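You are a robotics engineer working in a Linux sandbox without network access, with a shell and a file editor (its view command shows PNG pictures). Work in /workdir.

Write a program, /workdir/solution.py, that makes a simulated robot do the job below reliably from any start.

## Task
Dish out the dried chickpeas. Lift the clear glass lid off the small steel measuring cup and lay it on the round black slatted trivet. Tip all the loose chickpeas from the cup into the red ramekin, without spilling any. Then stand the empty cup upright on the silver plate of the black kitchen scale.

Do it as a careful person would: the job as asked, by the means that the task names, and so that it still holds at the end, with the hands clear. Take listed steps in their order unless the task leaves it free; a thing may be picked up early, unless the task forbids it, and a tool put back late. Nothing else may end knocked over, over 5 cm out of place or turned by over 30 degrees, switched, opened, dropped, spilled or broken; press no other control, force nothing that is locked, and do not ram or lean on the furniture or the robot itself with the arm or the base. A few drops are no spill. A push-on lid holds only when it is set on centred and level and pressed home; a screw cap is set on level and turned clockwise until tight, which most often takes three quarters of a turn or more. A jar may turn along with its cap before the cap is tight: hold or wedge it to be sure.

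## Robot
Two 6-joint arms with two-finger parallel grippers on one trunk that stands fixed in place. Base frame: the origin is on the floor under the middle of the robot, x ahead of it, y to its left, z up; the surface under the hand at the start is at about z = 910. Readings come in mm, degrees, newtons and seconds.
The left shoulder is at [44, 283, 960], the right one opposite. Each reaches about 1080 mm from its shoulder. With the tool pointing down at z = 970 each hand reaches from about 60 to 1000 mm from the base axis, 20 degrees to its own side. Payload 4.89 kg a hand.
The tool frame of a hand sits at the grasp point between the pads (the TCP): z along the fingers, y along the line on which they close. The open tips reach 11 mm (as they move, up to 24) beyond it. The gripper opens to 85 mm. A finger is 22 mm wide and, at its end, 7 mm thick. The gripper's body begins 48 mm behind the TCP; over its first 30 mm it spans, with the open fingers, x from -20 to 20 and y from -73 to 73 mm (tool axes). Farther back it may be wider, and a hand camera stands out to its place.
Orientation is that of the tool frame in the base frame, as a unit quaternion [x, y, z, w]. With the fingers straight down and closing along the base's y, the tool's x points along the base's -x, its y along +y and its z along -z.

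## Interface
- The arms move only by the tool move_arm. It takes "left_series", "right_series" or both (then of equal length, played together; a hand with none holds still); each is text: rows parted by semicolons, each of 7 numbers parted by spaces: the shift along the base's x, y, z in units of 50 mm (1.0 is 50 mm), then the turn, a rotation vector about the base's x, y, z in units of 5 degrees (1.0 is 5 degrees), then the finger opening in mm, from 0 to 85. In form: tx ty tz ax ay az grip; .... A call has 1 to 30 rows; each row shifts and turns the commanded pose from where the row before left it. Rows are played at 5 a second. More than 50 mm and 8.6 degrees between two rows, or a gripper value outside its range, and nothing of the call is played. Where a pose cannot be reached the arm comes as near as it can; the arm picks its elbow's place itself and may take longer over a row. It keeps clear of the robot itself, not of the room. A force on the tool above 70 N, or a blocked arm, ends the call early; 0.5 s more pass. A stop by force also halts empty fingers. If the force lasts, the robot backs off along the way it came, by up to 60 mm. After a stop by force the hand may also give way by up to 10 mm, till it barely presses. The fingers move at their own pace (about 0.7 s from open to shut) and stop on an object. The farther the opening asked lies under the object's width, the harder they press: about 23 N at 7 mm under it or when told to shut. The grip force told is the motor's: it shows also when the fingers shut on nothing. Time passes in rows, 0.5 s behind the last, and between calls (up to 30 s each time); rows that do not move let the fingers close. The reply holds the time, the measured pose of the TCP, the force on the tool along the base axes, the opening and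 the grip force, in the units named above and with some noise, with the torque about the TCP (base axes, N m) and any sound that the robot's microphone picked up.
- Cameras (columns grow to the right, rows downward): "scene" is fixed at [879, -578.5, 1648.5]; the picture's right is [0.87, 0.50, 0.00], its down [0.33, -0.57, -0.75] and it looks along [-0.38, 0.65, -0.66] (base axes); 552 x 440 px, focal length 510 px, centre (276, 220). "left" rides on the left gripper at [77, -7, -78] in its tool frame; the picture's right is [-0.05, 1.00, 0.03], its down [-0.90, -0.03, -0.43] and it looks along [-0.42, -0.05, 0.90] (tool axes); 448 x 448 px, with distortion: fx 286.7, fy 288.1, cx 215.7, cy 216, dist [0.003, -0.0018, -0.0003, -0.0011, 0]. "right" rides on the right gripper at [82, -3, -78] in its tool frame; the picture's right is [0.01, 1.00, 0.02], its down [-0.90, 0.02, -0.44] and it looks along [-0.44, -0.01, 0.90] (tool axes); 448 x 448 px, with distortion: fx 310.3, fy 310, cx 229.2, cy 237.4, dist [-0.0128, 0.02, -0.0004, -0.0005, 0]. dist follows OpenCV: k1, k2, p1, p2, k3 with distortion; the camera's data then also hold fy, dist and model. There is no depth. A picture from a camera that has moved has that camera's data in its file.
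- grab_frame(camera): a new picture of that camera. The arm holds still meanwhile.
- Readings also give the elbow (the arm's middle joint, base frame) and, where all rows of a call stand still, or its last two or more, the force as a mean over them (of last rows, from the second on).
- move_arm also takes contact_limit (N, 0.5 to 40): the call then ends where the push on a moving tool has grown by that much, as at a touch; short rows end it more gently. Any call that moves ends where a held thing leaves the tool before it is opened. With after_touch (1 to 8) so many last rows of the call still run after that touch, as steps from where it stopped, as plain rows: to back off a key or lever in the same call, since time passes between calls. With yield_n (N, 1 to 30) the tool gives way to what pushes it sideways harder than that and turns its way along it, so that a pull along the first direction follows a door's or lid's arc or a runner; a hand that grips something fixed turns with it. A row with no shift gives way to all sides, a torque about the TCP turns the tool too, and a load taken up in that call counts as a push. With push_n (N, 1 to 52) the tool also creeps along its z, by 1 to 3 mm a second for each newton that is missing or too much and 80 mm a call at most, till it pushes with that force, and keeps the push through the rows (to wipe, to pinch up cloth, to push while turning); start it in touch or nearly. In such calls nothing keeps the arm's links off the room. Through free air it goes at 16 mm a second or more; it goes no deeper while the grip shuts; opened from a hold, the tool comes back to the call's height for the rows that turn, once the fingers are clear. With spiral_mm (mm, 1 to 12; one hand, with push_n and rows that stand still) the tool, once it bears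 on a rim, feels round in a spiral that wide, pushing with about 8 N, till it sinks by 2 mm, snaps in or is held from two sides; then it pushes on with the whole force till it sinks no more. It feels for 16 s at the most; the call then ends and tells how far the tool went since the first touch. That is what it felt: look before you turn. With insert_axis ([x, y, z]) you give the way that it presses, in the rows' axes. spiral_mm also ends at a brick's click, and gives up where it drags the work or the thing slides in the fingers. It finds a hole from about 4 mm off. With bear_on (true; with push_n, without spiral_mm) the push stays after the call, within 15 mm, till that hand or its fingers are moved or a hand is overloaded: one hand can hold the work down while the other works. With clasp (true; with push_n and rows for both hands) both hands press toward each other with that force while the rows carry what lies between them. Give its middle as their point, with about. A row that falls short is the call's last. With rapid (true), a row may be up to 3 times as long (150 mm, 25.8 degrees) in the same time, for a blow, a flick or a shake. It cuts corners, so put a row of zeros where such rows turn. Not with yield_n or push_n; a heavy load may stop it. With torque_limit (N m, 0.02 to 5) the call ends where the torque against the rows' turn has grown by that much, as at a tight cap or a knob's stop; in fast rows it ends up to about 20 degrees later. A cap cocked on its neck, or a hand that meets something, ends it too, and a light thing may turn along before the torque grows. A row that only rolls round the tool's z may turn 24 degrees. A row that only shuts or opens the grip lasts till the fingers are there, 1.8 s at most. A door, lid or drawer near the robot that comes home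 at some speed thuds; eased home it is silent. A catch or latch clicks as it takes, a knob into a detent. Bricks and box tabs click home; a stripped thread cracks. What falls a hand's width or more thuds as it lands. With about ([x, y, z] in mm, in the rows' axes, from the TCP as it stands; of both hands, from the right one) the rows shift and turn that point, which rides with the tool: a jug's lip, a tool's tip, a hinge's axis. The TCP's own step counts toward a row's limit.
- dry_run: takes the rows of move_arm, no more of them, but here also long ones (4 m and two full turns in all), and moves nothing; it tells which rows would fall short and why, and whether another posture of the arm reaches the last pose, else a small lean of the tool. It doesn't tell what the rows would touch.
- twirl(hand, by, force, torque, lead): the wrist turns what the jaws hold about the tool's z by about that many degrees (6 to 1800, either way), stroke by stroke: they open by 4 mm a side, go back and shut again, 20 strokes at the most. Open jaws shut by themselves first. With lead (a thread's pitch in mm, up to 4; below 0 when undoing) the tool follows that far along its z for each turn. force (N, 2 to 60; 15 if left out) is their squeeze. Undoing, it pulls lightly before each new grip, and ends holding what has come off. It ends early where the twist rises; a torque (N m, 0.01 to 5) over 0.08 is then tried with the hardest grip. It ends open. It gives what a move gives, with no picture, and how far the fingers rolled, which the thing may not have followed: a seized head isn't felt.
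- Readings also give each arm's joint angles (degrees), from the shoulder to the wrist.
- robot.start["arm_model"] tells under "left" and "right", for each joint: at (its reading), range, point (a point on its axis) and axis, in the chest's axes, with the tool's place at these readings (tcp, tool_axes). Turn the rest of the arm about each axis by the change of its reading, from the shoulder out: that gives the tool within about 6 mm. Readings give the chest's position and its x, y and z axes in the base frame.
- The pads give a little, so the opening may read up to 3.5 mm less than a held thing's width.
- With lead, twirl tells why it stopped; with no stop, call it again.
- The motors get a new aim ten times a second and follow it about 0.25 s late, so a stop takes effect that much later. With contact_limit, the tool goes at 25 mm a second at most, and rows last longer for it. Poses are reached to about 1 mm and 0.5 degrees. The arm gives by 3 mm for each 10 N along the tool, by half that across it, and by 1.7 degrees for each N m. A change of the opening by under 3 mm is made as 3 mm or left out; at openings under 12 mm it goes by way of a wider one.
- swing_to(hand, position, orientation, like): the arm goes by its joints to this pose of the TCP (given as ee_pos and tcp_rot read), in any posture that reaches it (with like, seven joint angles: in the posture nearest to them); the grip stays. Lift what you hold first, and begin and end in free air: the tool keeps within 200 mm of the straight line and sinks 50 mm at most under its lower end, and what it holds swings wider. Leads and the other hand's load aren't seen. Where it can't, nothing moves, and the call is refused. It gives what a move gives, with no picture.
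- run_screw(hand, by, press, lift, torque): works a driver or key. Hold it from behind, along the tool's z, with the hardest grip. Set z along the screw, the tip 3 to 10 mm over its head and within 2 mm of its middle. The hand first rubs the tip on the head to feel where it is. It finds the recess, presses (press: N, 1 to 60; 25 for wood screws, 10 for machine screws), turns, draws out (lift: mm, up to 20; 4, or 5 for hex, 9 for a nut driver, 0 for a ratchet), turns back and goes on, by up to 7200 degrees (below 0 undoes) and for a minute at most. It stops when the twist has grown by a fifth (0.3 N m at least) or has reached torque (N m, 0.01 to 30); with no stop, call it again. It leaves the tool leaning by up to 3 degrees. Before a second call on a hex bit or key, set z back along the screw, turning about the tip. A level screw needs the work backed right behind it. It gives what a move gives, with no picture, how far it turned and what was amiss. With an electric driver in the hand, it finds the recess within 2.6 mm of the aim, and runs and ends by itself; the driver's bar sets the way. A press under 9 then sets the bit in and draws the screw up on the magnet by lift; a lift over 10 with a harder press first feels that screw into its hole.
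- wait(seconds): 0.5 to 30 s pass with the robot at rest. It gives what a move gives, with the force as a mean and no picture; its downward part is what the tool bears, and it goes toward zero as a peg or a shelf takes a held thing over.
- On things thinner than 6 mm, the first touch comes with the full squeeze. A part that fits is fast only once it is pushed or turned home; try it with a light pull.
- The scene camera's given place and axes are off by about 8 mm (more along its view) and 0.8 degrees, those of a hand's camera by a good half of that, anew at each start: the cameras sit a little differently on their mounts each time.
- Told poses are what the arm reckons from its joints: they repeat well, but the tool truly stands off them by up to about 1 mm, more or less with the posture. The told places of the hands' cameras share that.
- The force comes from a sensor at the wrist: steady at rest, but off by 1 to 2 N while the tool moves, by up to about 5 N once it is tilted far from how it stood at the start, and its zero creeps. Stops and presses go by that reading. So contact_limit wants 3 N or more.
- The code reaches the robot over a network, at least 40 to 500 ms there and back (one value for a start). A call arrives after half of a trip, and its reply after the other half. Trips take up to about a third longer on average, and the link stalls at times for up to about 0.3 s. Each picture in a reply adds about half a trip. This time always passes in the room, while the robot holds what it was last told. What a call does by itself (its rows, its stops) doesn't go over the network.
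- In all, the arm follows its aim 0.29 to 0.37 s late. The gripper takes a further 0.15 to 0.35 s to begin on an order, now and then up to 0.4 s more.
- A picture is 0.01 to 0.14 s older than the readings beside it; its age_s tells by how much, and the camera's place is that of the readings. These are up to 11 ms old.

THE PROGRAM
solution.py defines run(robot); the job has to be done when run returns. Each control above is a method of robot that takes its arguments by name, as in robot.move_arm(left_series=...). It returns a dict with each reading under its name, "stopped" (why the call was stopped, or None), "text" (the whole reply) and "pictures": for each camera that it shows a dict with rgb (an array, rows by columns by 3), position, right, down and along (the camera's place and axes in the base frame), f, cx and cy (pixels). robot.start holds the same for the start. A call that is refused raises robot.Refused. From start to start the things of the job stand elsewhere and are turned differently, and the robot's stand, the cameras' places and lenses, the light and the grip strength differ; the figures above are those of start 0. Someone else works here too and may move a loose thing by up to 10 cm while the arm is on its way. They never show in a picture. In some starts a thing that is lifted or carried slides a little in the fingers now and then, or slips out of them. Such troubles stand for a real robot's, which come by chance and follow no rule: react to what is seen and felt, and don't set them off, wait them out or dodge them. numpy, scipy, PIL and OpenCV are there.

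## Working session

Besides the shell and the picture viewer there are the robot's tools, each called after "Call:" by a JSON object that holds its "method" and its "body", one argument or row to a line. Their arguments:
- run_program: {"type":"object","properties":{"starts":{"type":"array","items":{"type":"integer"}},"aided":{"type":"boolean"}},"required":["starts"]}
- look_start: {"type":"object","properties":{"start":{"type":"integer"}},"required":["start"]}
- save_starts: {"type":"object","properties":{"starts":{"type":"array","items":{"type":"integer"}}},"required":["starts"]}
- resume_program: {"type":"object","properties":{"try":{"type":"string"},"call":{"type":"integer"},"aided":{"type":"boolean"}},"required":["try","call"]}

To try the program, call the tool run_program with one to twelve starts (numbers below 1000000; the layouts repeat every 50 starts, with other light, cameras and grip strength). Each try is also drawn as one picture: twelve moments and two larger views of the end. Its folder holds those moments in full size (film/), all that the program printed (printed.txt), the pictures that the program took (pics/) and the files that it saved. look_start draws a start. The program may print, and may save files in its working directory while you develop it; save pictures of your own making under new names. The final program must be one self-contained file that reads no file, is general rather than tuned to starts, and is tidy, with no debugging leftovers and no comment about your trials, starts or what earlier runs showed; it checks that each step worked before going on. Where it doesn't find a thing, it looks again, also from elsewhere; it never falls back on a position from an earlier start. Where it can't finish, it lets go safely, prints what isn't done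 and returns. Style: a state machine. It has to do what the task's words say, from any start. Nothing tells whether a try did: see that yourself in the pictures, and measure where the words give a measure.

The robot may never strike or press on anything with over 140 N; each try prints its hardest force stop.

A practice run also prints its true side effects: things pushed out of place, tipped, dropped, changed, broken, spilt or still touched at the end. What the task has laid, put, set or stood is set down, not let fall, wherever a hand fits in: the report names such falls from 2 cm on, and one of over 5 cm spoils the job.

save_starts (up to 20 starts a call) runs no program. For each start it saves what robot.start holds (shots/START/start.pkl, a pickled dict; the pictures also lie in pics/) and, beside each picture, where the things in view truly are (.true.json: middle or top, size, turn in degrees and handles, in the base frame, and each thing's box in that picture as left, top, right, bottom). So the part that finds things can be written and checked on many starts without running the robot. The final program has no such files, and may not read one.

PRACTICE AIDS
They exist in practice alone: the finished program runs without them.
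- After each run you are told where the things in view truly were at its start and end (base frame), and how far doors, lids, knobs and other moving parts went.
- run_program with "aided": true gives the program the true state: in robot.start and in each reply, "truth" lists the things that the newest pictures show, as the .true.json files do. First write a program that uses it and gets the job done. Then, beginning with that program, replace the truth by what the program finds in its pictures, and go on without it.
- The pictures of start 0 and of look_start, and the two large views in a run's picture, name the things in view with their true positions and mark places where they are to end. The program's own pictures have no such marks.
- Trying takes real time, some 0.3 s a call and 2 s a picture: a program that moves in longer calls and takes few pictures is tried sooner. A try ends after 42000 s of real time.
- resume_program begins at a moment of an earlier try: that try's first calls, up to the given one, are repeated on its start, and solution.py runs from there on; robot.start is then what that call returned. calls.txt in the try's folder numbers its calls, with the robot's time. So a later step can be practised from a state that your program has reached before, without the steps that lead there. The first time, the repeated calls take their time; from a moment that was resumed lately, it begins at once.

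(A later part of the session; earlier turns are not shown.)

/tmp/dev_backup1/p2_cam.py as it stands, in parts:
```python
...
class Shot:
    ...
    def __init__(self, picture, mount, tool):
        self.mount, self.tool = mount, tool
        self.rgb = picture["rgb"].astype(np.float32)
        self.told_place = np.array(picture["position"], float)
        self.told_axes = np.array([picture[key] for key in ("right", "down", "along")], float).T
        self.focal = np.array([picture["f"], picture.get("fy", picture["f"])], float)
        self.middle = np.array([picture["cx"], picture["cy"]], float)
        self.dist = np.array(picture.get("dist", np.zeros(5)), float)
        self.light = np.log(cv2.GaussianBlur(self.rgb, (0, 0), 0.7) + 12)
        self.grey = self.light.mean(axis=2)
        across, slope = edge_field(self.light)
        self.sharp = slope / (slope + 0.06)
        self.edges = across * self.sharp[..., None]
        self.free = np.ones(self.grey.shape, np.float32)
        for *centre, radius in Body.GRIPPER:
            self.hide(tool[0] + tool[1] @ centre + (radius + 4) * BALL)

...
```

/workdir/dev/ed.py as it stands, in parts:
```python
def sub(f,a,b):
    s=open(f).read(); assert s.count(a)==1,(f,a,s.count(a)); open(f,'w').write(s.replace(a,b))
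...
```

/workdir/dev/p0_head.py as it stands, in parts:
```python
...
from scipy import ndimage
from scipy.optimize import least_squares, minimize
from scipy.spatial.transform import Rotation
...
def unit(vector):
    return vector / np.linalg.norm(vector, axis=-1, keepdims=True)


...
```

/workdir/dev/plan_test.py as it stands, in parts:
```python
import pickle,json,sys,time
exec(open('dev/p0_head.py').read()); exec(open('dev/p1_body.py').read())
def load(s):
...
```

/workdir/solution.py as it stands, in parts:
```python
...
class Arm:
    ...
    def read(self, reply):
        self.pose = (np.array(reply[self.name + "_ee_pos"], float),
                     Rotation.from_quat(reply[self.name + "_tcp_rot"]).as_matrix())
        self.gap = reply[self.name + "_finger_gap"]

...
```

```bash
cd /workdir && ls runs/025_start34 runs/025_start34/film runs/025_start34/pics; cat runs/025_start34/trace.txt; cat runs/025_start34/printed.txt
```

```text
runs/025_start34:
cal.pkl
calls.txt
clutter.png
film
film.png
log.pkl
pics
printed.txt
solution.py
trace.txt

runs/025_start34/film:
00_0s.png
01_19s.png
02_33s.png
03_65s.png
04_89s.png
05_108s.png
06_126s.png
07_152s.png
08_185s.png
09_226s.png
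10_251s.png
11_299s.png

runs/025_start34/pics:
000_left.json
000_left.png
000_right.json
000_right.png
000_scene.json
000_scene.png
004_right.json
004_right.png
006_right.json
006_right.png
008_right.json
008_right.png
011_right.json
011_right.png
013_right.json
013_right.png
015_right.json
015_right.png
018_right.json
018_right.png
022_left.json
022_left.png
025_left.json
025_left.png
027_left.json
027_left.png
030_left.json
030_left.png
032_left.json
032_left.png
034_left.json
034_left.png
037_left.json
037_left.png
040_left.json
040_left.png
043_left.json
043_left.png
045_left.json
045_left.png
053_left.json
053_left.png
055_left.json
055_left.png
063_left.json
063_left.png
065_left.json
065_left.png
068_left.json
068_left.png
072_right.json
072_right.png
074_right.json
074_right.png
076_right.json
076_right.png
088_right.json
088_right.png
090_right.json
090_right.png
092_right.json
092_right.png
095_right.json
095_right.png
097_right.json
097_right.png
099_right.json
099_right.png
102_right.json
102_right.png
104_right.json
104_right.png
112_right.json
112_right.png
119_right.json
119_right.png
121_right.json
121_right.png
125_right.json
125_right.png
131_right.json
131_right.png
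135_right.json
135_right.png
137_right.json
137_right.png
141_right.json
141_right.png
143_right.json
143_right.png
146_right.json
146_right.png
149_right.json
149_right.png
155_right.json
155_right.png
159_left.json
159_left.png
161_left.json
161_left.png
163_left.json
163_left.png
STATE decide
STATE survey
  l 3.00 11 [ 339.  521. 1290.] err 1.21 gap 85.10 F [0.0, -0.7, 0.5]   
  r 5.60 9 [ 663.  -58. 1235.] err 0.73 gap 85.10 F [0.0, 0.3, -0.2]   
  shot 0
  r 8.10 7 [ 682. -279. 1234.] err 0.47 gap 85.10 F [-0.2, 0.0, 0.5]   
  shot 1
  r 10.00 4 [ 579. -229. 1248.] err 0.24 gap 85.10 F [-0.1, 0.3, -1.0]   
  shot 2
  r 13.80 14 [ 542. -278. 1239.] err 1.49 gap 85.10 F [-0.6, 0.8, 1.2]   
  shot 3
  r 16.30 6 [ 721. -318. 1240.] err 0.39 gap 85.10 F [-1.4, 0.6, 1.2]   
  shot 4
  r 18.80 7 [ 611. -125. 1194.] err 1.08 gap 85.10 F [-0.8, 0.8, 3.1]   
  shot 5
  r 21.00 6 [ 436. -100. 1231.] err 0.52 gap 85.10 F [-0.2, 0.2, 2.2]   
  shot 6
  r 26.10 20 [ 340. -519. 1290.] err 0.70 gap 85.10 F [0.0, 0.3, 0.2]   
  l 30.10 16 [ 648.   43. 1227.] err 1.06 gap 85.10 F [0.7, 0.3, -0.5]   
  shot 7
  l 32.60 7 [ 668.  263. 1228.] err 0.63 gap 85.10 F [0.7, -0.6, 0.4]   
  shot 8
  l 34.50 4 [ 563.  214. 1247.] err 0.61 gap 85.10 F [0.0, 0.2, -0.5]   
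  shot 9
  l 38.40 14 [ 558.  262. 1240.] err 1.43 gap 85.10 F [1.6, -0.6, 0.0]   
  shot 10
  l 40.60 6 [ 737.  300. 1240.] err 0.92 gap 85.10 F [0.7, -0.2, 0.3]   
  shot 11
  l 43.10 7 [ 633.  121. 1202.] err 1.41 gap 85.10 F [2.2, -0.2, 1.0]   
  shot 12
  l 45.40 6 [ 458.   94. 1233.] err 1.12 gap 85.10 F [1.8, -0.5, 0.6]   
  shot 13
  seen scale [ 937.8 -102.6  903.7] size 1.00 lean 0.00 yaw 0.00 score 0.83 
  seen trivet [517.7 142.8 903.7] size 1.00 lean 0.00 yaw 0.00 score 0.54 
  seen ramekin [875.2  39.7 903.7] size 1.00 lean 0.00 yaw 0.00 score 0.59 
  seen lid [484.  -40.4 955.7] size 1.00 lean 0.00 yaw 0.00 score 0.43 
STATE decide
STATE take_lid
travel 2 56.59 mid [505. -29. 151.]
  l 65.10 11 [ 505.  -29. 1054.] err 0.21 gap 85.10 F [0.4, 0.4, 0.4]   
  shot 14
travel 3 52.05 mid [485. -42. 151.]
  l 72.00 29 [ 467.  -55. 1055.] err 1.66 gap 85.10 F [-0.2, -0.4, -0.1]   
  shot 15
  seen lid [484.3 -39.9 955.7] size 0.99 lean 0.00 yaw 0.00 score 0.46 looks 3.78 second 0.00 
  seen lid [484.2 -39.9 955.7] size 0.99 lean 0.00 yaw 0.00 score 0.46 
choice take the lid 6 9.95 10.11
travel 2 18.07 mid [484. -40. 101.]
  l 76.70 16 [ 483.  -39. 1004.] err 1.30 gap 85.10 F [-0.3, -0.4, 0.9]   
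  shot 16
confirm lid 1.01 0.13
  l 80.90 17 [484. -41. 972.] err 6.35 gap 85.10 F [0.2, -0.5, 1.3]  stopped in row 16 (left hand): the force on the tool changed by as muc 
lid touch True [-0.  -0.7 -0.7]
  l 82.10 2 [484. -40. 975.] err 0.24 gap 85.10 F [0.3, -0.3, 0.2]   
  l 83.80 2 [484. -40. 975.] err 0.17 gap 79.10 F [0.0, -0.5, 0.4]   
  l 85.60 5 [ 484.  -41. 1000.] err 0.35 gap 79.10 F [0.2, -0.5, -2.1]   
STATE decide
STATE lay_lid
travel 2 23.07 mid [567. 121. 116.]
  l 89.10 13 [ 568.  121. 1019.] err 1.22 gap 79.10 F [0.0, -0.2, -1.2]   
  shot 17
  seen trivet [518.7 143.6 903.7] size 1.00 lean 0.00 yaw 0.00 score 0.45 looks 1.97 second 0.00 
travel 2 42.94 mid [519. 143.  82.]
  l 91.70 7 [519. 143. 986.] err 0.22 gap 79.10 F [0.4, -0.4, -1.6]   
  shot 18
confirm trivet 1.10 0.81
  l 93.30 3 [518. 143. 958.] err 1.16 gap 79.10 F [0.8, 0.0, -1.9]   
  l 96.40 15 [519. 143. 941.] err 9.35 gap 79.10 F [0.4, -0.6, -1.6]  stopped in row 12 (left hand): the force on the tool changed by as muc 
set True [0.6 0.1 0.3]
  l 97.90 2 [519. 143. 941.] err 0.10 gap 85.10 F [0.4, -0.7, 0.0]   
  l 100.10 7 [ 519.  143. 1001.] err 0.51 gap 85.10 F [0.3, -0.6, -0.1]   
STATE check_lid
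travel 2 47.62 mid [512. 121. 150.]
  l 101.90 5 [ 511.  121. 1054.] err 0.68 gap 85.10 F [0.1, -0.1, 0.2]   
  shot 19
  seen trivet [518.7 143.  903.7] size 1.00 lean 0.00 yaw 0.00 score 0.55 looks 2.09 second 0.00 
travel 2 81.41 mid [528. 124. 131.]
  l 103.90 4 [ 529.  124. 1034.] err 0.89 gap 85.10 F [-0.1, -0.4, 0.6]   
  shot 20
travel 2 81.02 mid [539. 153. 131.]
  l 108.20 16 [ 539.  153. 1034.] err 0.88 gap 85.10 F [0.3, 0.1, 0.0]   
  shot 21
  seen lid [519.  143.3 921.7] size 1.00 lean 0.00 yaw 0.00 score 0.35 looks 3.92 second 0.22 
STATE decide
STATE take_cup
travel 2 81.04 mid [340. 520. 386.]
  l 112.90 16 [ 340.  519. 1290.] err 0.91 gap 85.10 F [0.1, 0.0, -0.2]   
travel 2 69.34 mid [505. -71. 171.]
  r 117.20 17 [ 505.  -71. 1075.] err 0.93 gap 85.10 F [-0.7, 0.2, 0.1]   
  shot 22
travel 2 53.99 mid [ 451. -117.  145.]
  r 120.50 11 [ 452. -116. 1048.] err 0.69 gap 85.10 F [-0.5, 1.1, 2.6]   
  shot 23
  seen cup [483.7 -39.9 903.7] size 0.99 lean 0.00 yaw 0.00 score 0.58 looks 1.22 second 0.00 
  seen cup [483.7 -39.9 903.7] size 0.99 lean 0.00 yaw -88.50 score 0.58 
choice take the cup 10 -0.59 31.63
travel 2 24.80 mid [472. -74. 110.]
  r 122.90 6 [472. -74. 976.] err 0.64 gap 85.10 F [-1.7, 1.1, 3.3]   
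  shot 24
confirm cup 1.08 0.81
  r 126.10 11 [484. -40. 949.] err 0.75 gap 85.10 F [-1.1, 1.1, 3.0]   
  r 127.70 2 [484. -41. 949.] err 0.24 gap 78.90 F [-1.0, 1.0, 4.3]   
  r 130.20 8 [ 484.  -40. 1013.] err 0.70 gap 78.90 F [-1.2, 1.0, 1.9]   
STATE decide
STATE pour
choice pour 1427 5.06 15.00
travel 9 15.14 mid [671.  79. 108.]
  r 133.50 30 [ 576.   68. 1013.] err 256.68 gap 55.20 F [-1.5, 1.0, 3.0]  stopped in row 10 (right hand): the held thing left the tool; the comm 
TROUBLE the cup slipped out of the fingers
STATE recover
  r 137.00 2 [ 576.   68. 1013.] err 0.30 gap 85.10 F [-1.6, 0.9, 3.1]   
  r 138.60 4 [ 576.   68. 1053.] err 0.22 gap 85.10 F [-1.1, 1.0, 3.1]   
STATE decide
STATE take_cup
travel 2 65.05 mid [597.  38. 190.]
  r 141.70 11 [ 596.   38. 1094.] err 0.71 gap 85.10 F [-0.8, 0.3, 0.2]   
  shot 25
travel 2 64.93 mid [542.  -8. 164.]
  r 145.00 11 [ 543.   -9. 1067.] err 0.48 gap 85.10 F [-0.6, 0.8, 2.6]   
  shot 26
  seen cup [552.2  21.1 903.7] size 1.01 lean 0.00 yaw 0.00 score 0.46 looks 1.22 second 0.48 
travel 2 64.68 mid [581.  -3. 172.]
  r 148.80 13 [ 581.   -2. 1075.] err 0.61 gap 85.10 F [-0.6, 0.7, 0.3]   
  shot 27
travel 2 40.08 mid [540. -61. 145.]
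  r 152.20 11 [ 541.  -61. 1049.] err 0.74 gap 85.10 F [-1.1, 1.0, 2.5]   
  shot 28
  seen cup [552.8  20.1 903.7] size 1.00 lean 0.00 yaw 0.00 score 0.47 looks 1.22 second 0.42 
  seen cup [552.8  20.1 903.7] size 1.00 lean 0.00 yaw -78.50 score 0.47 
choice take the cup 11 25.19 33.32
travel 2 22.75 mid [551.   9.  90.]
  r 154.80 7 [550.   9. 993.] err 0.78 gap 85.10 F [-0.3, 0.1, 0.9]   
  shot 29
confirm cup 0.76 3.11
TROUBLE the cup is no longer where it was
STATE recover
STATE decide
STATE take_cup
travel 2 23.20 mid [574. -10. 171.]
  r 157.50 8 [ 575.  -10. 1075.] err 0.76 gap 85.10 F [-0.2, 0.4, 0.2]   
  shot 30
travel 2 39.47 mid [520. -56. 145.]
  r 160.80 11 [ 520.  -57. 1049.] err 0.63 gap 85.10 F [-0.8, 1.0, 2.8]   
  shot 31
  seen cup [553.2  20.2 903.7] size 1.00 lean 0.00 yaw 0.00 score 0.52 looks 1.22 second 0.00 
  seen cup [553.2  20.2 903.7] size 1.00 lean 0.00 yaw -79.00 score 0.52 
choice take the cup 13 27.06 33.10
travel 2 23.74 mid [552.   9.  89.]
  r 163.90 9 [552.   9. 992.] err 0.75 gap 85.10 F [-0.5, 0.1, 0.9]   
  shot 32
confirm cup 0.83 2.75
  r 166.90 10 [554.  19. 950.] err 1.04 gap 85.10 F [-0.2, 0.1, 0.9]   
  r 168.70 2 [554.  19. 950.] err 0.55 gap 80.50 F [0.0, 0.8, 2.0]   
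  r 171.10 8 [ 554.   19. 1013.] err 1.10 gap 79.60 F [-0.8, 1.0, -0.5]   
STATE decide
STATE move_cup
choice set the cup down 740 23.98 23.98
travel 13 25.04 mid [550.   8. 125.]
  r 178.90 30 [ 549.    6. 1029.] err 1.01 gap 79.60 F [0.1, 0.3, -1.5]   
  r 184.50 24 [545.  -4. 975.] err 1.10 gap 79.60 F [0.4, -0.2, -0.4]   
  shot 33 held [11.   1.2 10.6] [-41.6  -1. ] 0.11
  r 188.60 17 [539.   6. 953.] err 6.48 gap 78.40 F [0.4, -0.2, -0.5]  stopped in row 16 (right hand): the force on the tool changed by as mu 
set True [ 1.3 -1.9 -3. ]
  r 190.30 2 [539.   6. 953.] err 0.24 gap 85.10 F [0.4, -0.3, -0.4]   
  r 192.50 7 [ 537.    9. 1014.] err 0.39 gap 85.10 F [0.6, -0.1, -0.8]   
STATE decide
STATE take_cup
travel 13 33.62 mid [553. -14. 139.]
  r 199.80 30 [ 562.  -25. 1058.] err 1.77 gap 85.10 F [-0.1, 0.5, -0.3]   
  r 202.70 10 [ 570.  -36. 1072.] err 0.32 gap 85.10 F [-0.6, 0.2, 0.1]   
  shot 34
travel 2 36.55 mid [515. -83. 142.]
  r 205.90 11 [ 515.  -83. 1046.] err 0.25 gap 85.10 F [-0.6, 0.7, 2.7]   
  shot 35
  seen cup [557.6 -13.3 903.7] size 0.99 lean 0.00 yaw 0.00 score 0.55 looks 1.22 second 0.41 
  seen cup [557.6 -13.3 903.7] size 0.99 lean 0.00 yaw 147.00 score 0.55 
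choice take the cup 0 24.72 31.63
travel 16 15.65 mid [532. -27. 175.]
  r 213.70 30 [ 536.  -18. 1070.] err 0.73 gap 85.10 F [-0.6, -0.2, -2.0]   
  r 218.50 20 [546.  21. 976.] err 0.70 gap 85.10 F [1.1, -0.6, -1.7]   
  shot 36
confirm cup 1.13 0.90
  r 221.80 11 [557. -13. 950.] err 0.77 gap 85.10 F [1.5, -0.3, -1.6]   
  r 223.40 2 [557. -13. 950.] err 0.10 gap 79.60 F [1.2, -0.3, -1.0]   
  r 225.80 8 [ 557.  -13. 1013.] err 0.78 gap 79.60 F [1.4, -0.2, -2.8]   
STATE decide
STATE pour
choice pour 2543 15.00 15.00
travel 12 14.40 mid [646.  42. 112.]
  r 231.20 20 [ 720.   88. 1017.] err 0.41 gap 79.60 F [0.8, -0.3, 0.2]   
  shot 37 held [-0.6 -0.7  7.4] [-0.7  0.2] 0.33
  seen ramekin [876.2  38.7 903.7] size 1.02 lean 0.00 yaw 0.00 score 0.57 looks 1.99 second 0.00 
choice pour 2543 15.00 15.00
plan [280. -60. -15.  30.]
travel 2 16.41 mid [868.  92. 109.]
  r 235.00 11 [ 867.   91. 1013.] err 0.71 gap 79.60 F [0.9, -0.2, 0.1]   
  r 238.60 14 [ 870.   80. 1006.] err 0.92 gap 79.60 F [-0.2, 0.3, 0.5]   
  shot 38 held [-0.7 -0.7  7.6] [-1.5  0.4] 0.35
confirm ramekin 0.93 1.97
  r 242.60 14 [871.  66. 998.] err 1.06 gap 79.60 F [-1.1, 1.2, 1.2]   
  shot 39 held [-0.8 -0.7  6.3] [-2.2  0.1] 0.29
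choice pour 26 15.00 15.00
plan [275. -60. -15.  20.]
  r 249.60 29 [ 876.   46. 1008.] err 1.30 gap 79.60 F [-2.3, 1.5, 2.6]   
  shot 40 held [-1.3 -1.4  9.9] [-0.4 -0.9] 0.28
left over 50.10
  r 255.50 16 [ 873.   89. 1010.] err 0.64 gap 79.10 F [0.4, -0.4, 0.3]   
  shot 41 held [-0.8 -0.8  6.8] [-3.4  0.5] 0.39
arrived 7686.77
  r 258.80 11 [ 870.   94. 1013.] err 1.14 gap 79.10 F [1.2, -0.4, 0.4]   
STATE decide
STATE stand_cup
choice stand the cup 64 17.94 26.41
travel 7 15.58 mid [748.  77. 100.]
  r 263.50 19 [805. -34. 994.] err 0.81 gap 79.10 F [1.3, -0.1, -0.2]   
  shot 42 held [-0.7 -0.9  7.3] [-3.6  0. ] 0.26
  seen scale [ 938.  -102.5  903.7] size 1.00 lean 0.00 yaw 0.00 score 0.74 looks 1.35 second 0.00 
choice stand the cup 64 17.99 26.41
travel 2 15.67 mid [810. -37.  84.]
  r 265.50 4 [810. -37. 987.] err 0.38 gap 79.10 F [1.1, 0.0, 0.3]   
  shot 43 held [-1.  -0.8  7.2] [-3.6 -0. ] 0.27
  seen scale [ 937.9 -102.3  903.7] size 1.00 lean 0.00 yaw 0.00 score 0.74 looks 1.35 second 0.00 
choice stand the cup 64 18.38 27.37
travel 4 15.69 mid [ 875. -123.   82.]
  r 269.40 14 [ 938. -102.  984.] err 1.35 gap 79.10 F [0.9, -0.5, -0.9]   
  r 272.20 15 [ 938. -102.  970.] err 11.85 gap 79.10 F [1.0, -0.3, 0.9]  stopped in row 11 (right hand): the force on the tool changed by as mu 
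set True [-0.3  0.6  2.8]
  r 273.90 2 [ 939. -102.  970.] err 1.07 gap 85.10 F [0.9, -0.2, 0.2]   
  r 276.10 7 [ 922.  -88. 1020.] err 0.38 gap 85.10 F [1.4, -0.4, -0.1]   
STATE check_cup
travel 2 29.66 mid [870. -56. 127.]
  r 277.90 5 [ 870.  -56. 1031.] err 0.55 gap 85.10 F [1.4, -0.2, -0.1]   
  shot 44
  seen cup [ 937.6 -101.7  923.2] size 1.02 lean 0.00 yaw 0.00 score 0.51 looks 1.18 second 0.00 
STATE decide
STATE check_lid
travel 3 55.06 mid [ 605. -288.  257.]
  r 284.10 25 [ 340. -520. 1290.] err 0.57 gap 85.10 F [0.1, 0.0, -0.2]   
travel 2 101.11 mid [512. 120. 150.]
  l 288.10 16 [ 512.  120. 1053.] err 0.50 gap 85.10 F [-0.2, 0.1, 0.2]   
  shot 45
  seen trivet [518.6 143.5 903.7] size 1.00 lean 0.00 yaw 0.00 score 0.54 looks 2.04 second 0.00 
travel 2 81.41 mid [528. 123. 130.]
  l 290.10 4 [ 528.  124. 1034.] err 0.28 gap 85.10 F [-0.6, -0.3, 0.4]   
  shot 46
travel 2 81.22 mid [539. 152. 130.]
  l 294.40 16 [ 540.  152. 1034.] err 0.78 gap 85.10 F [0.2, 0.3, 0.9]   
  shot 47
  seen lid [518.4 142.9 921.7] size 0.99 lean 0.00 yaw 0.00 score 0.35 looks 3.83 second 0.22 
STATE finish
travel 2 81.61 mid [340. 520. 386.]
  l 298.90 16 [ 340.  520. 1290.] err 0.62 gap 85.10 F [0.2, -0.5, 0.4]   
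others [('pan', array([832., 354., 904.]), 0.58), ('small bowl', array([ 651., -338.,  904.]), 0.52), ('small bowl', array([ 508., -280.,  904.]), 0.49), ('large bowl', array([ 613., -131.,  904.]), 0.44)]
pour: the cup slipped out of the fingers
take_cup: the cup is no longer where it was
The job is done.
```

View /workdir/runs/025_start34/film.png

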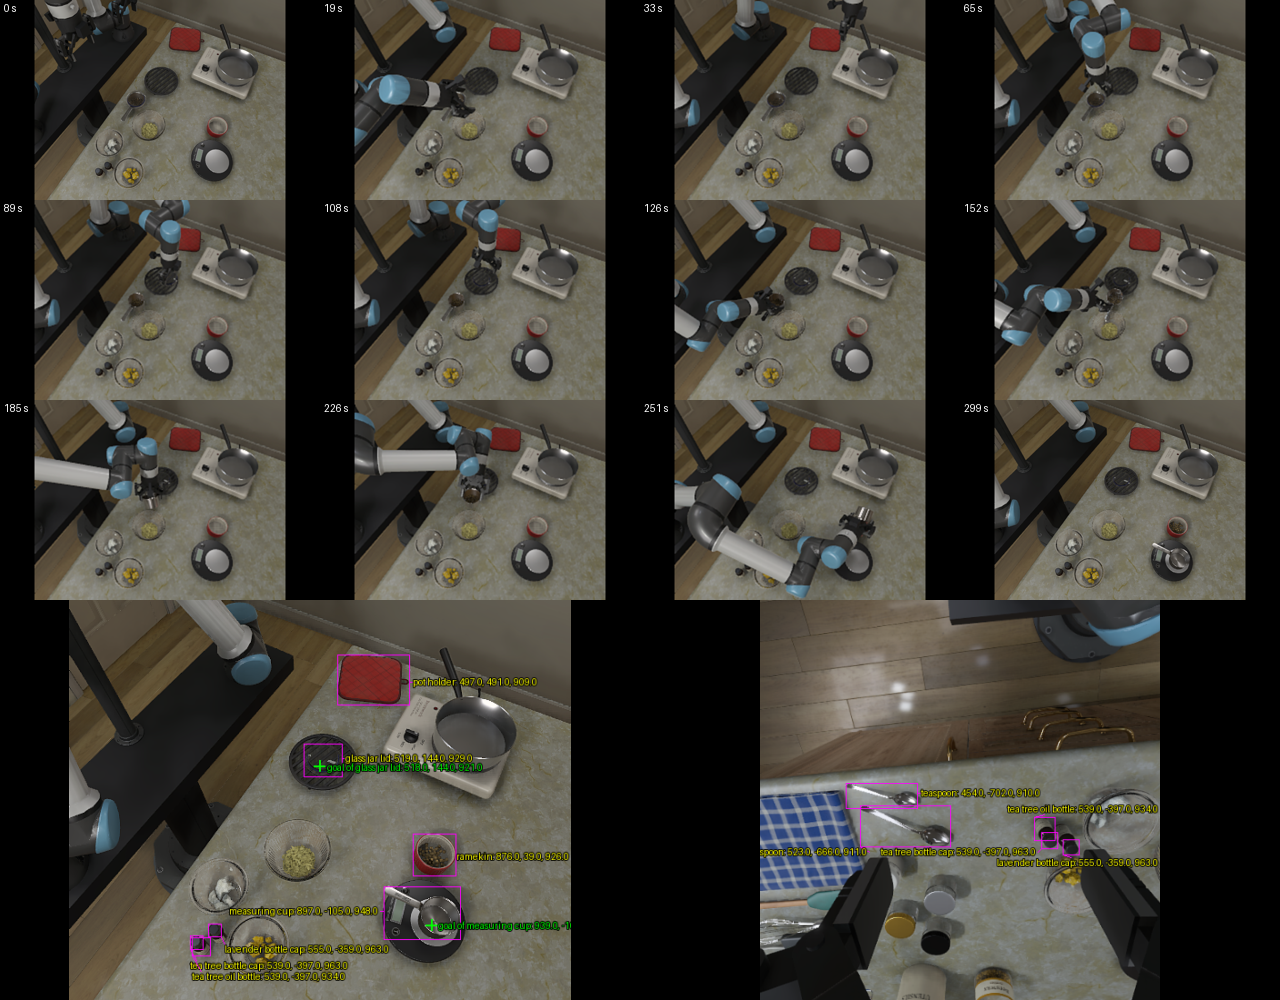

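```bash
cd /workdir && python -c "
from PIL import Image
names=['072','088','090','092','095','097','104','112','119','121','131','143','146','155','149','141']
ims=[Image.open(f'runs/025_start34/pics/{n}_right.png') for n in names]
W=Image.new('RGB',(448*4,448*4))
for i,im in enumerate(ims): W.paste(im,((i%4)*448,(i//4)*448))
W.resize((1500,1500)).save('/workdir/dev/m34.png')
"
```

```text
(no output)
```

View /workdir/dev/m34.png

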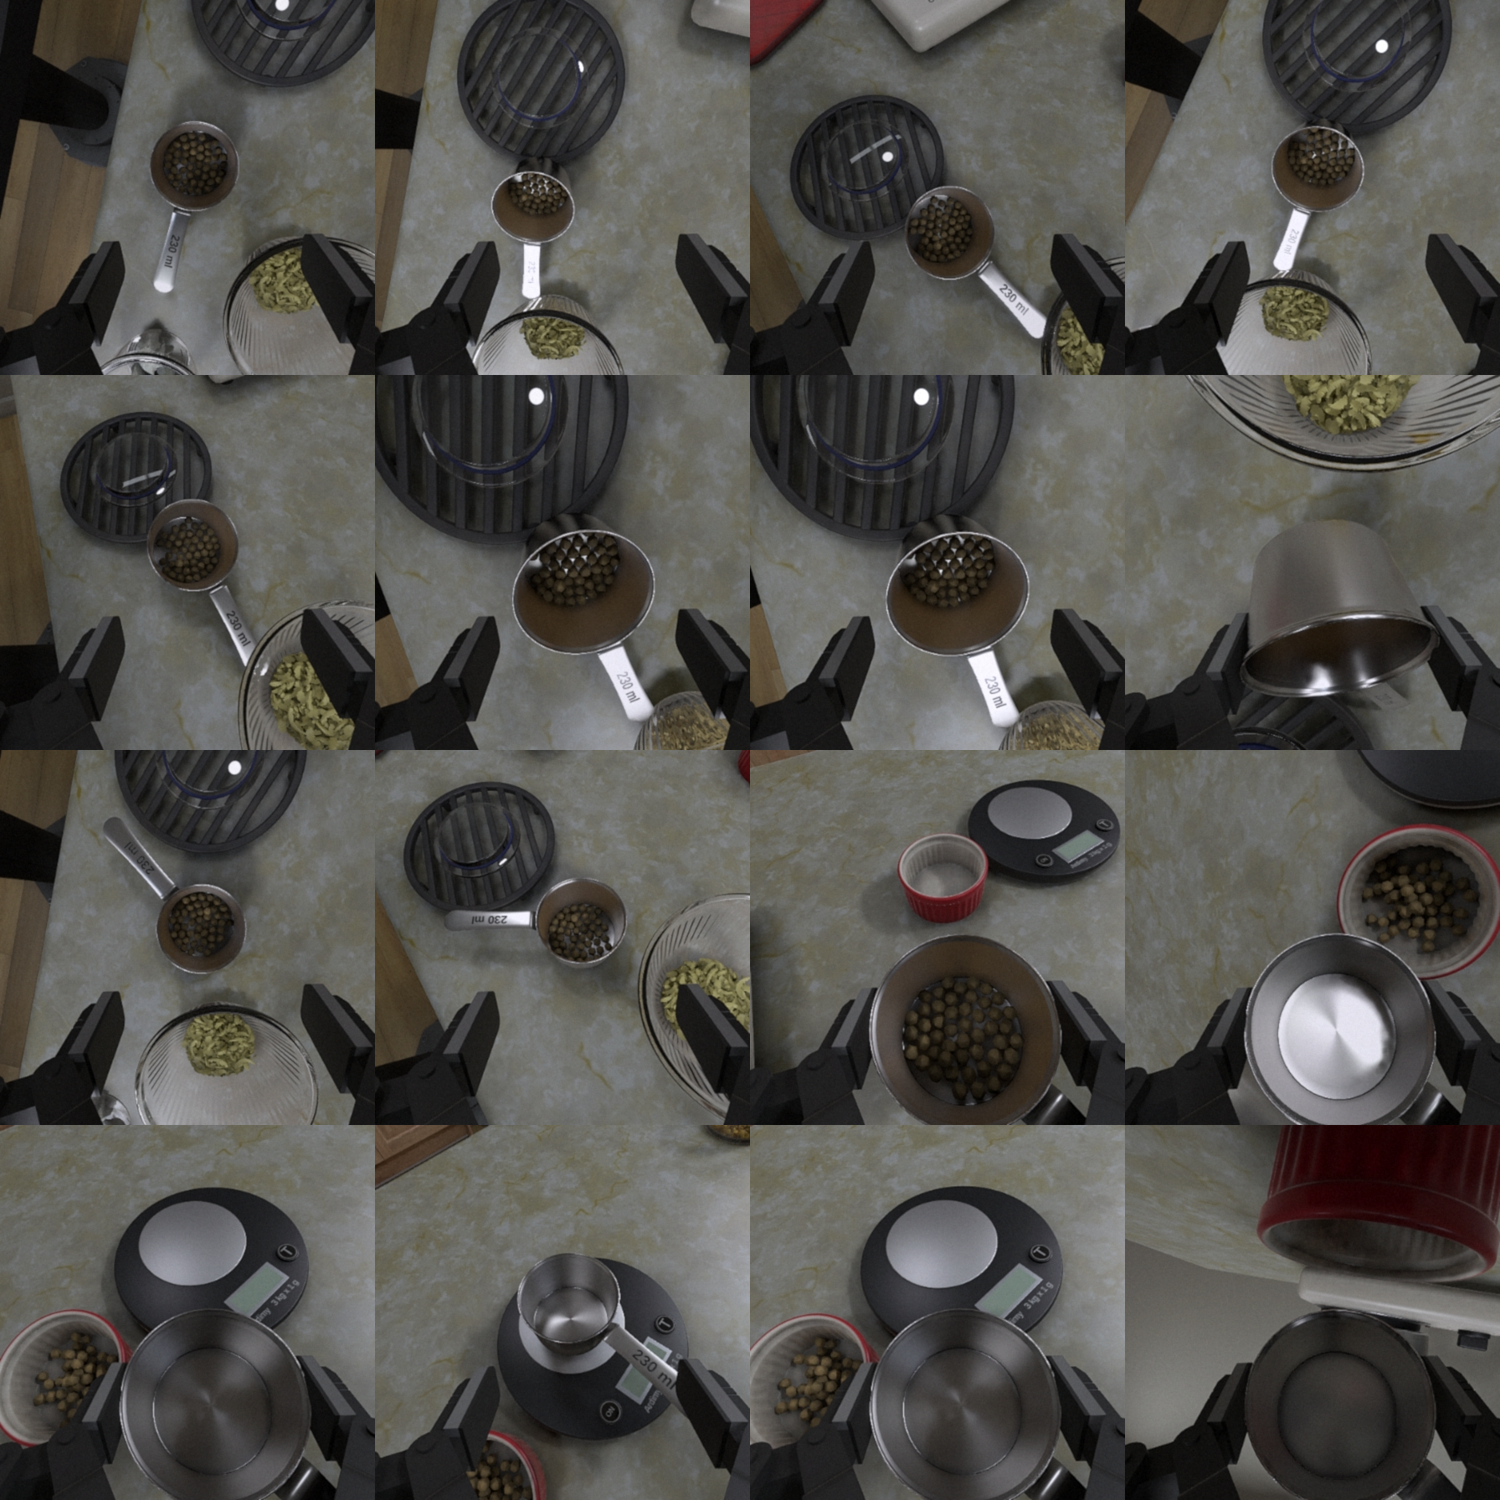

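```bash
cd /workdir && cat dev/build.py && python dev/build.py final && wc -l solution.py && awk 'length > 100 {print FILENAME": "FNR": "length}' solution.py; grep -nE "DEBUG|STAT\b|note\(|judge\(|keep\(|trace\(|open\(|pickle|truth" solution.py; python -m pyflakes solution.py 2>&1 | head; python -c "import ast,sys; ast.parse(open('solution.py').read()); import solution; print('ok')"
```

```text
import glob,sys
src=''.join(open(f).read().rstrip('\n')+'\n\n\n' for f in sorted(glob.glob('/workdir/dev/p[0-9]_*.py'))).rstrip('\n')+'\n'
if 'final' in sys.argv: src=''.join(l for l in src.splitlines(True) if not l.rstrip().endswith('# DEBUG'))
else:
    src+=open('/workdir/dev/debug.py').read()
    for a in sys.argv[1:]: src+=open(a).read()
compile(src,'solution.py','exec'); open('/workdir/solution.py','w').write(src); print(len(src.splitlines()),'lines')
1185 lines
1185 solution.py
solution.py: 306: 103
solution.py: 434: 101
solution.py: 479: 103
python3.13: No module named pyflakes
ok
```

```bash
cd /workdir && cat > dev/unused.py <<'EOF'
import ast, re, collections
src=open('solution.py').read()
tree=ast.parse(src)
names=collections.Counter(re.findall(r'[A-Za-z_]\w*', src))
for n in ast.walk(tree):
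    if isinstance(n,(ast.FunctionDef,ast.ClassDef)) and names[n.name]<2: print('unused def',n.name)
    if isinstance(n,(ast.Import,ast.ImportFrom)):
        for a in n.names:
            if names[(a.asname or a.name)]<2: print('unused import',a.name)
loads={n.attr for n in ast.walk(tree) if isinstance(n,ast.Attribute) and isinstance(n.ctx,ast.Load)}
for n in ast.walk(tree):
    if isinstance(n,ast.Attribute) and isinstance(n.ctx,ast.Store) and n.attr not in loads: print('unused attr',n.attr,n.lineno)
for f in ast.walk(tree):
    if isinstance(f,ast.FunctionDef):
        st={n.id for n in ast.walk(f) if isinstance(n,ast.Name) and isinstance(n.ctx,ast.Store)}|{a.arg for a in f.args.args}
        ld={n.id for n in ast.walk(f) if isinstance(n,ast.Name) and isinstance(n.ctx,ast.Load)}
        for s in st-ld-{'_','self'}: print('unused local',f.name,s)
ld={n.id for n in ast.walk(tree) if isinstance(n,ast.Name) and isinstance(n.ctx,ast.Load)}
for n in tree.body:
    if isinstance(n,ast.Assign):
        for t in n.targets:
            if isinstance(t,ast.Name) and t.id not in ld: print('unused global',t.id)
for a in ('tool','rgb','sharp','grey','light','edges','free'):
    print(a, len(re.findall(r'\.'+a+r'\b',src)))
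EOF
python dev/unused.py
```

```text
unused import minimize
unused attr tool 181
tool 1
rgb 2
sharp 2
grey 5
light 5
edges 3
free 7
```

```bash
cd /workdir && cat dev/debug.py | head -80; cat dev/ed.py; sed -n '306p;434p;479p' solution.py
```

```text
import pickle, time
CUP_GRIP=cup_grip(180,53); STAT=[]; LOG=[]; TRUTH={}; LAST={}
np.set_printoptions(suppress=True,linewidth=200,precision=1)
NAMES={'lid':'glass jar lid','cup':'measuring cup','ramekin':'ramekin','trivet':'trivetT','scale':'scale plateT'}
def note(*a):
    with open('trace.txt','a') as f: print(*[('%.2f'%x if isinstance(x,(float,np.floating)) else x) for x in a],file=f)
def soak(r):
    TRUTH.update({t['name']+('T' if 'top' in t else ''):t for t in r.get('truth') or []})
def trace(arm,r,poses):
    ex=''
    for k,t in TRUTH.items():
        if 'lump' in k or 'button' in k: continue
        c=np.array(t.get('centre',t.get('top')))
        if arm.load and NAMES[arm.load.kind.name]==k: ex+=f" inhand {arm.pose[1].T@(c-arm.pose[0])} tilt {t.get('tilt')}"
        elif k in LAST and np.linalg.norm(c-LAST[k])>1.5: ex+=f' MOVED {k} {c-LAST[k]} yaw {t.get("yaw")} tilt {t.get("tilt")}'
        LAST[k]=c
    n=arm.name
    note(' ',n[0],r['clock'],len(poses),arm.pose[0].round(),'err',np.linalg.norm(arm.pose[0]-poses[-1][0]),'gap',arm.gap,'F',r[n+'_force'],ex,(r['stopped'] or '')[:70],[(k,r[k]) for k in r if not k.startswith(('left','right','chest','stopped')) and k not in ('text','clock','truth','pictures')] or '')
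def keep(arm,shot):
    LOG.append((sys._getframe(2).f_code.co_name,arm.name,LAST['pic'],arm.pose,arm.load and (arm.load.kind.name,arm.load.foot,arm.load.axes),list(TRUTH.values())))
    note('  shot',len(LOG)-1,*(('held',CUP_GRIP@arm.load.top,(CUP_GRIP@arm.load.axes)[:2,2]*57.3,arm.load.score) if arm.load and arm.load.kind is CUP else ()))
def judge(t,found=(),shots=None):
    T=TRUTH.get(NAMES[t.kind.name]); e=''
    if T:
        c=np.array(T.get('centre',T.get('top')))
        if t.kind is CUP: c=c-42.5*heading(T['yaw'])
        e='ERR %s'%((t.top if 'top' in T else (t.top+t.foot)/2)-c)
    note('  seen',t.kind.name,t.foot,'size',t.size,'lean',t.lean,'yaw',bearing(t.axes[:,0]),'score',t.score,*(('looks',t.kind.looks(showing(shots,t),t),'second',max([0.]+[f.score for f in found if f is not t])) if shots else ()),e)
import sys
class Spy:
    def __init__(s,r): s.r=r; s.start=r.start; s.Refused=r.Refused; soak(r.start)
    def __getattr__(s,n):
        def f(**k):
            r=getattr(s.r,n)(**k); soak(r)
            if n=='grab_frame': LAST['pic']=r['pictures'][k['camera']]
            return r
        return f
def debug_run(robot):
    job=Job(Spy(robot))
    try: job.run()
    finally:
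        pickle.dump(LOG,open('log.pkl','wb'))
        pickle.dump((job.room and job.room.level,job.left.mount.error,job.right.mount.error),open('cal.pkl','wb'))
        if job.room: note('others',[(t.kind.name,t.foot.round(),round(float(t.score),2)) for t in job.room.others]); cv2.imwrite('clutter.png',((job.room.to_clutter<0)*255).astype(np.uint8)[::-1,::-1])
def sub(f,a,b):
    s=open(f).read(); assert s.count(a)==1,(f,a,s.count(a)); open(f,'w').write(s.replace(a,b))
def between(f,a,b,new):
    s=open(f).read(); i=s.index(a); j=s.index(b,i); open(f,'w').write(s[:i]+new+s[j:])
            spots.append(places[index] + ways * ((values[0] - places[index, 2]) / ways[:, 2])[:, None])
        u, v = unit(np.gradient(pixels, axis=2) + 1e-6).reshape(len(lines), -1, 2).transpose(2, 0, 1)
    first, second, seen = (cv2.filter2D(field[..., i], -1, band * wave, borderType=cv2.BORDER_CONSTANT)
```

```bash
cd /workdir && cp -r dev dev_bak_025 && python - <<'EOF'
exec(open('dev/ed.py').read())
sub('dev/p0_head.py','import least_squares, minimize','import least_squares')
sub('dev/p2_cam.py','''        self.mount, self.tool = mount, tool
        self.rgb = picture["rgb"].astype(np.float32)
''','''        self.mount = mount
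        self.tool, self.rgb = tool, picture["rgb"].astype(np.float32)  # DEBUG
''')
sub('dev/p2_cam.py','cv2.GaussianBlur(self.rgb, (0, 0), 0.7)','cv2.GaussianBlur(picture["rgb"].astype(np.float32), (0, 0), 0.7)')
sub('dev/p2_cam.py','''        self.sharp = slope / (slope + 0.06)
        self.edges = across * self.sharp[..., None]
''','''        self.edges = across * (slope / (slope + 0.06))[..., None]
''')
sub('dev/p2_cam.py','''            spots.append(places[index] + ways * ((values[0] - places[index, 2]) / ways[:, 2])[:, None])
''','''            lengths = (values[0] - places[index, 2]) / ways[:, 2]
            spots.append(places[index] + ways * lengths[:, None])
''')
sub('dev/p3_find.py','''        u, v = unit(np.gradient(pixels, axis=2) + 1e-6).reshape(len(lines), -1, 2).transpose(2, 0, 1)
''','''        tangents = unit(np.gradient(pixels, axis=2) + 1e-6)
        u, v = tangents.reshape(len(lines), -1, 2).transpose(2, 0, 1)
''')
sub('dev/p3_find.py','''    first, second, seen = (cv2.filter2D(field[..., i], -1, band * wave, borderType=cv2.BORDER_CONSTANT)
                           for i, wave in enumerate((np.cos(twice), np.sin(twice), 1.0)))
''','''    first, second, seen = (
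        cv2.filter2D(field[..., i], -1, band * wave, borderType=cv2.BORDER_CONSTANT)
        for i, wave in enumerate((np.cos(twice), np.sin(twice), 1.0)))
''')
EOF
python dev/build.py final && awk 'length > 100 {print FILENAME": "FNR": "length}' solution.py; python dev/unused.py | head -3; cat runs/025_start31/printed.txt runs/025_start33/printed.txt; grep -c . runs/025_start31/trace.txt; tail -3 runs/025_start31/calls.txt | cut -c1-200
```

```text
1186 lines
tool 0
rgb 0
sharp 0
The job is done.
lay_lid: the lid slipped out of the fingers
The job is done.
174
96 250.6 s move_arm
97 251.1 s grab_frame
98 256.0 s move_arm
```

```bash
cd /workdir && python dev/build.py
```

```text
1259 lines
```

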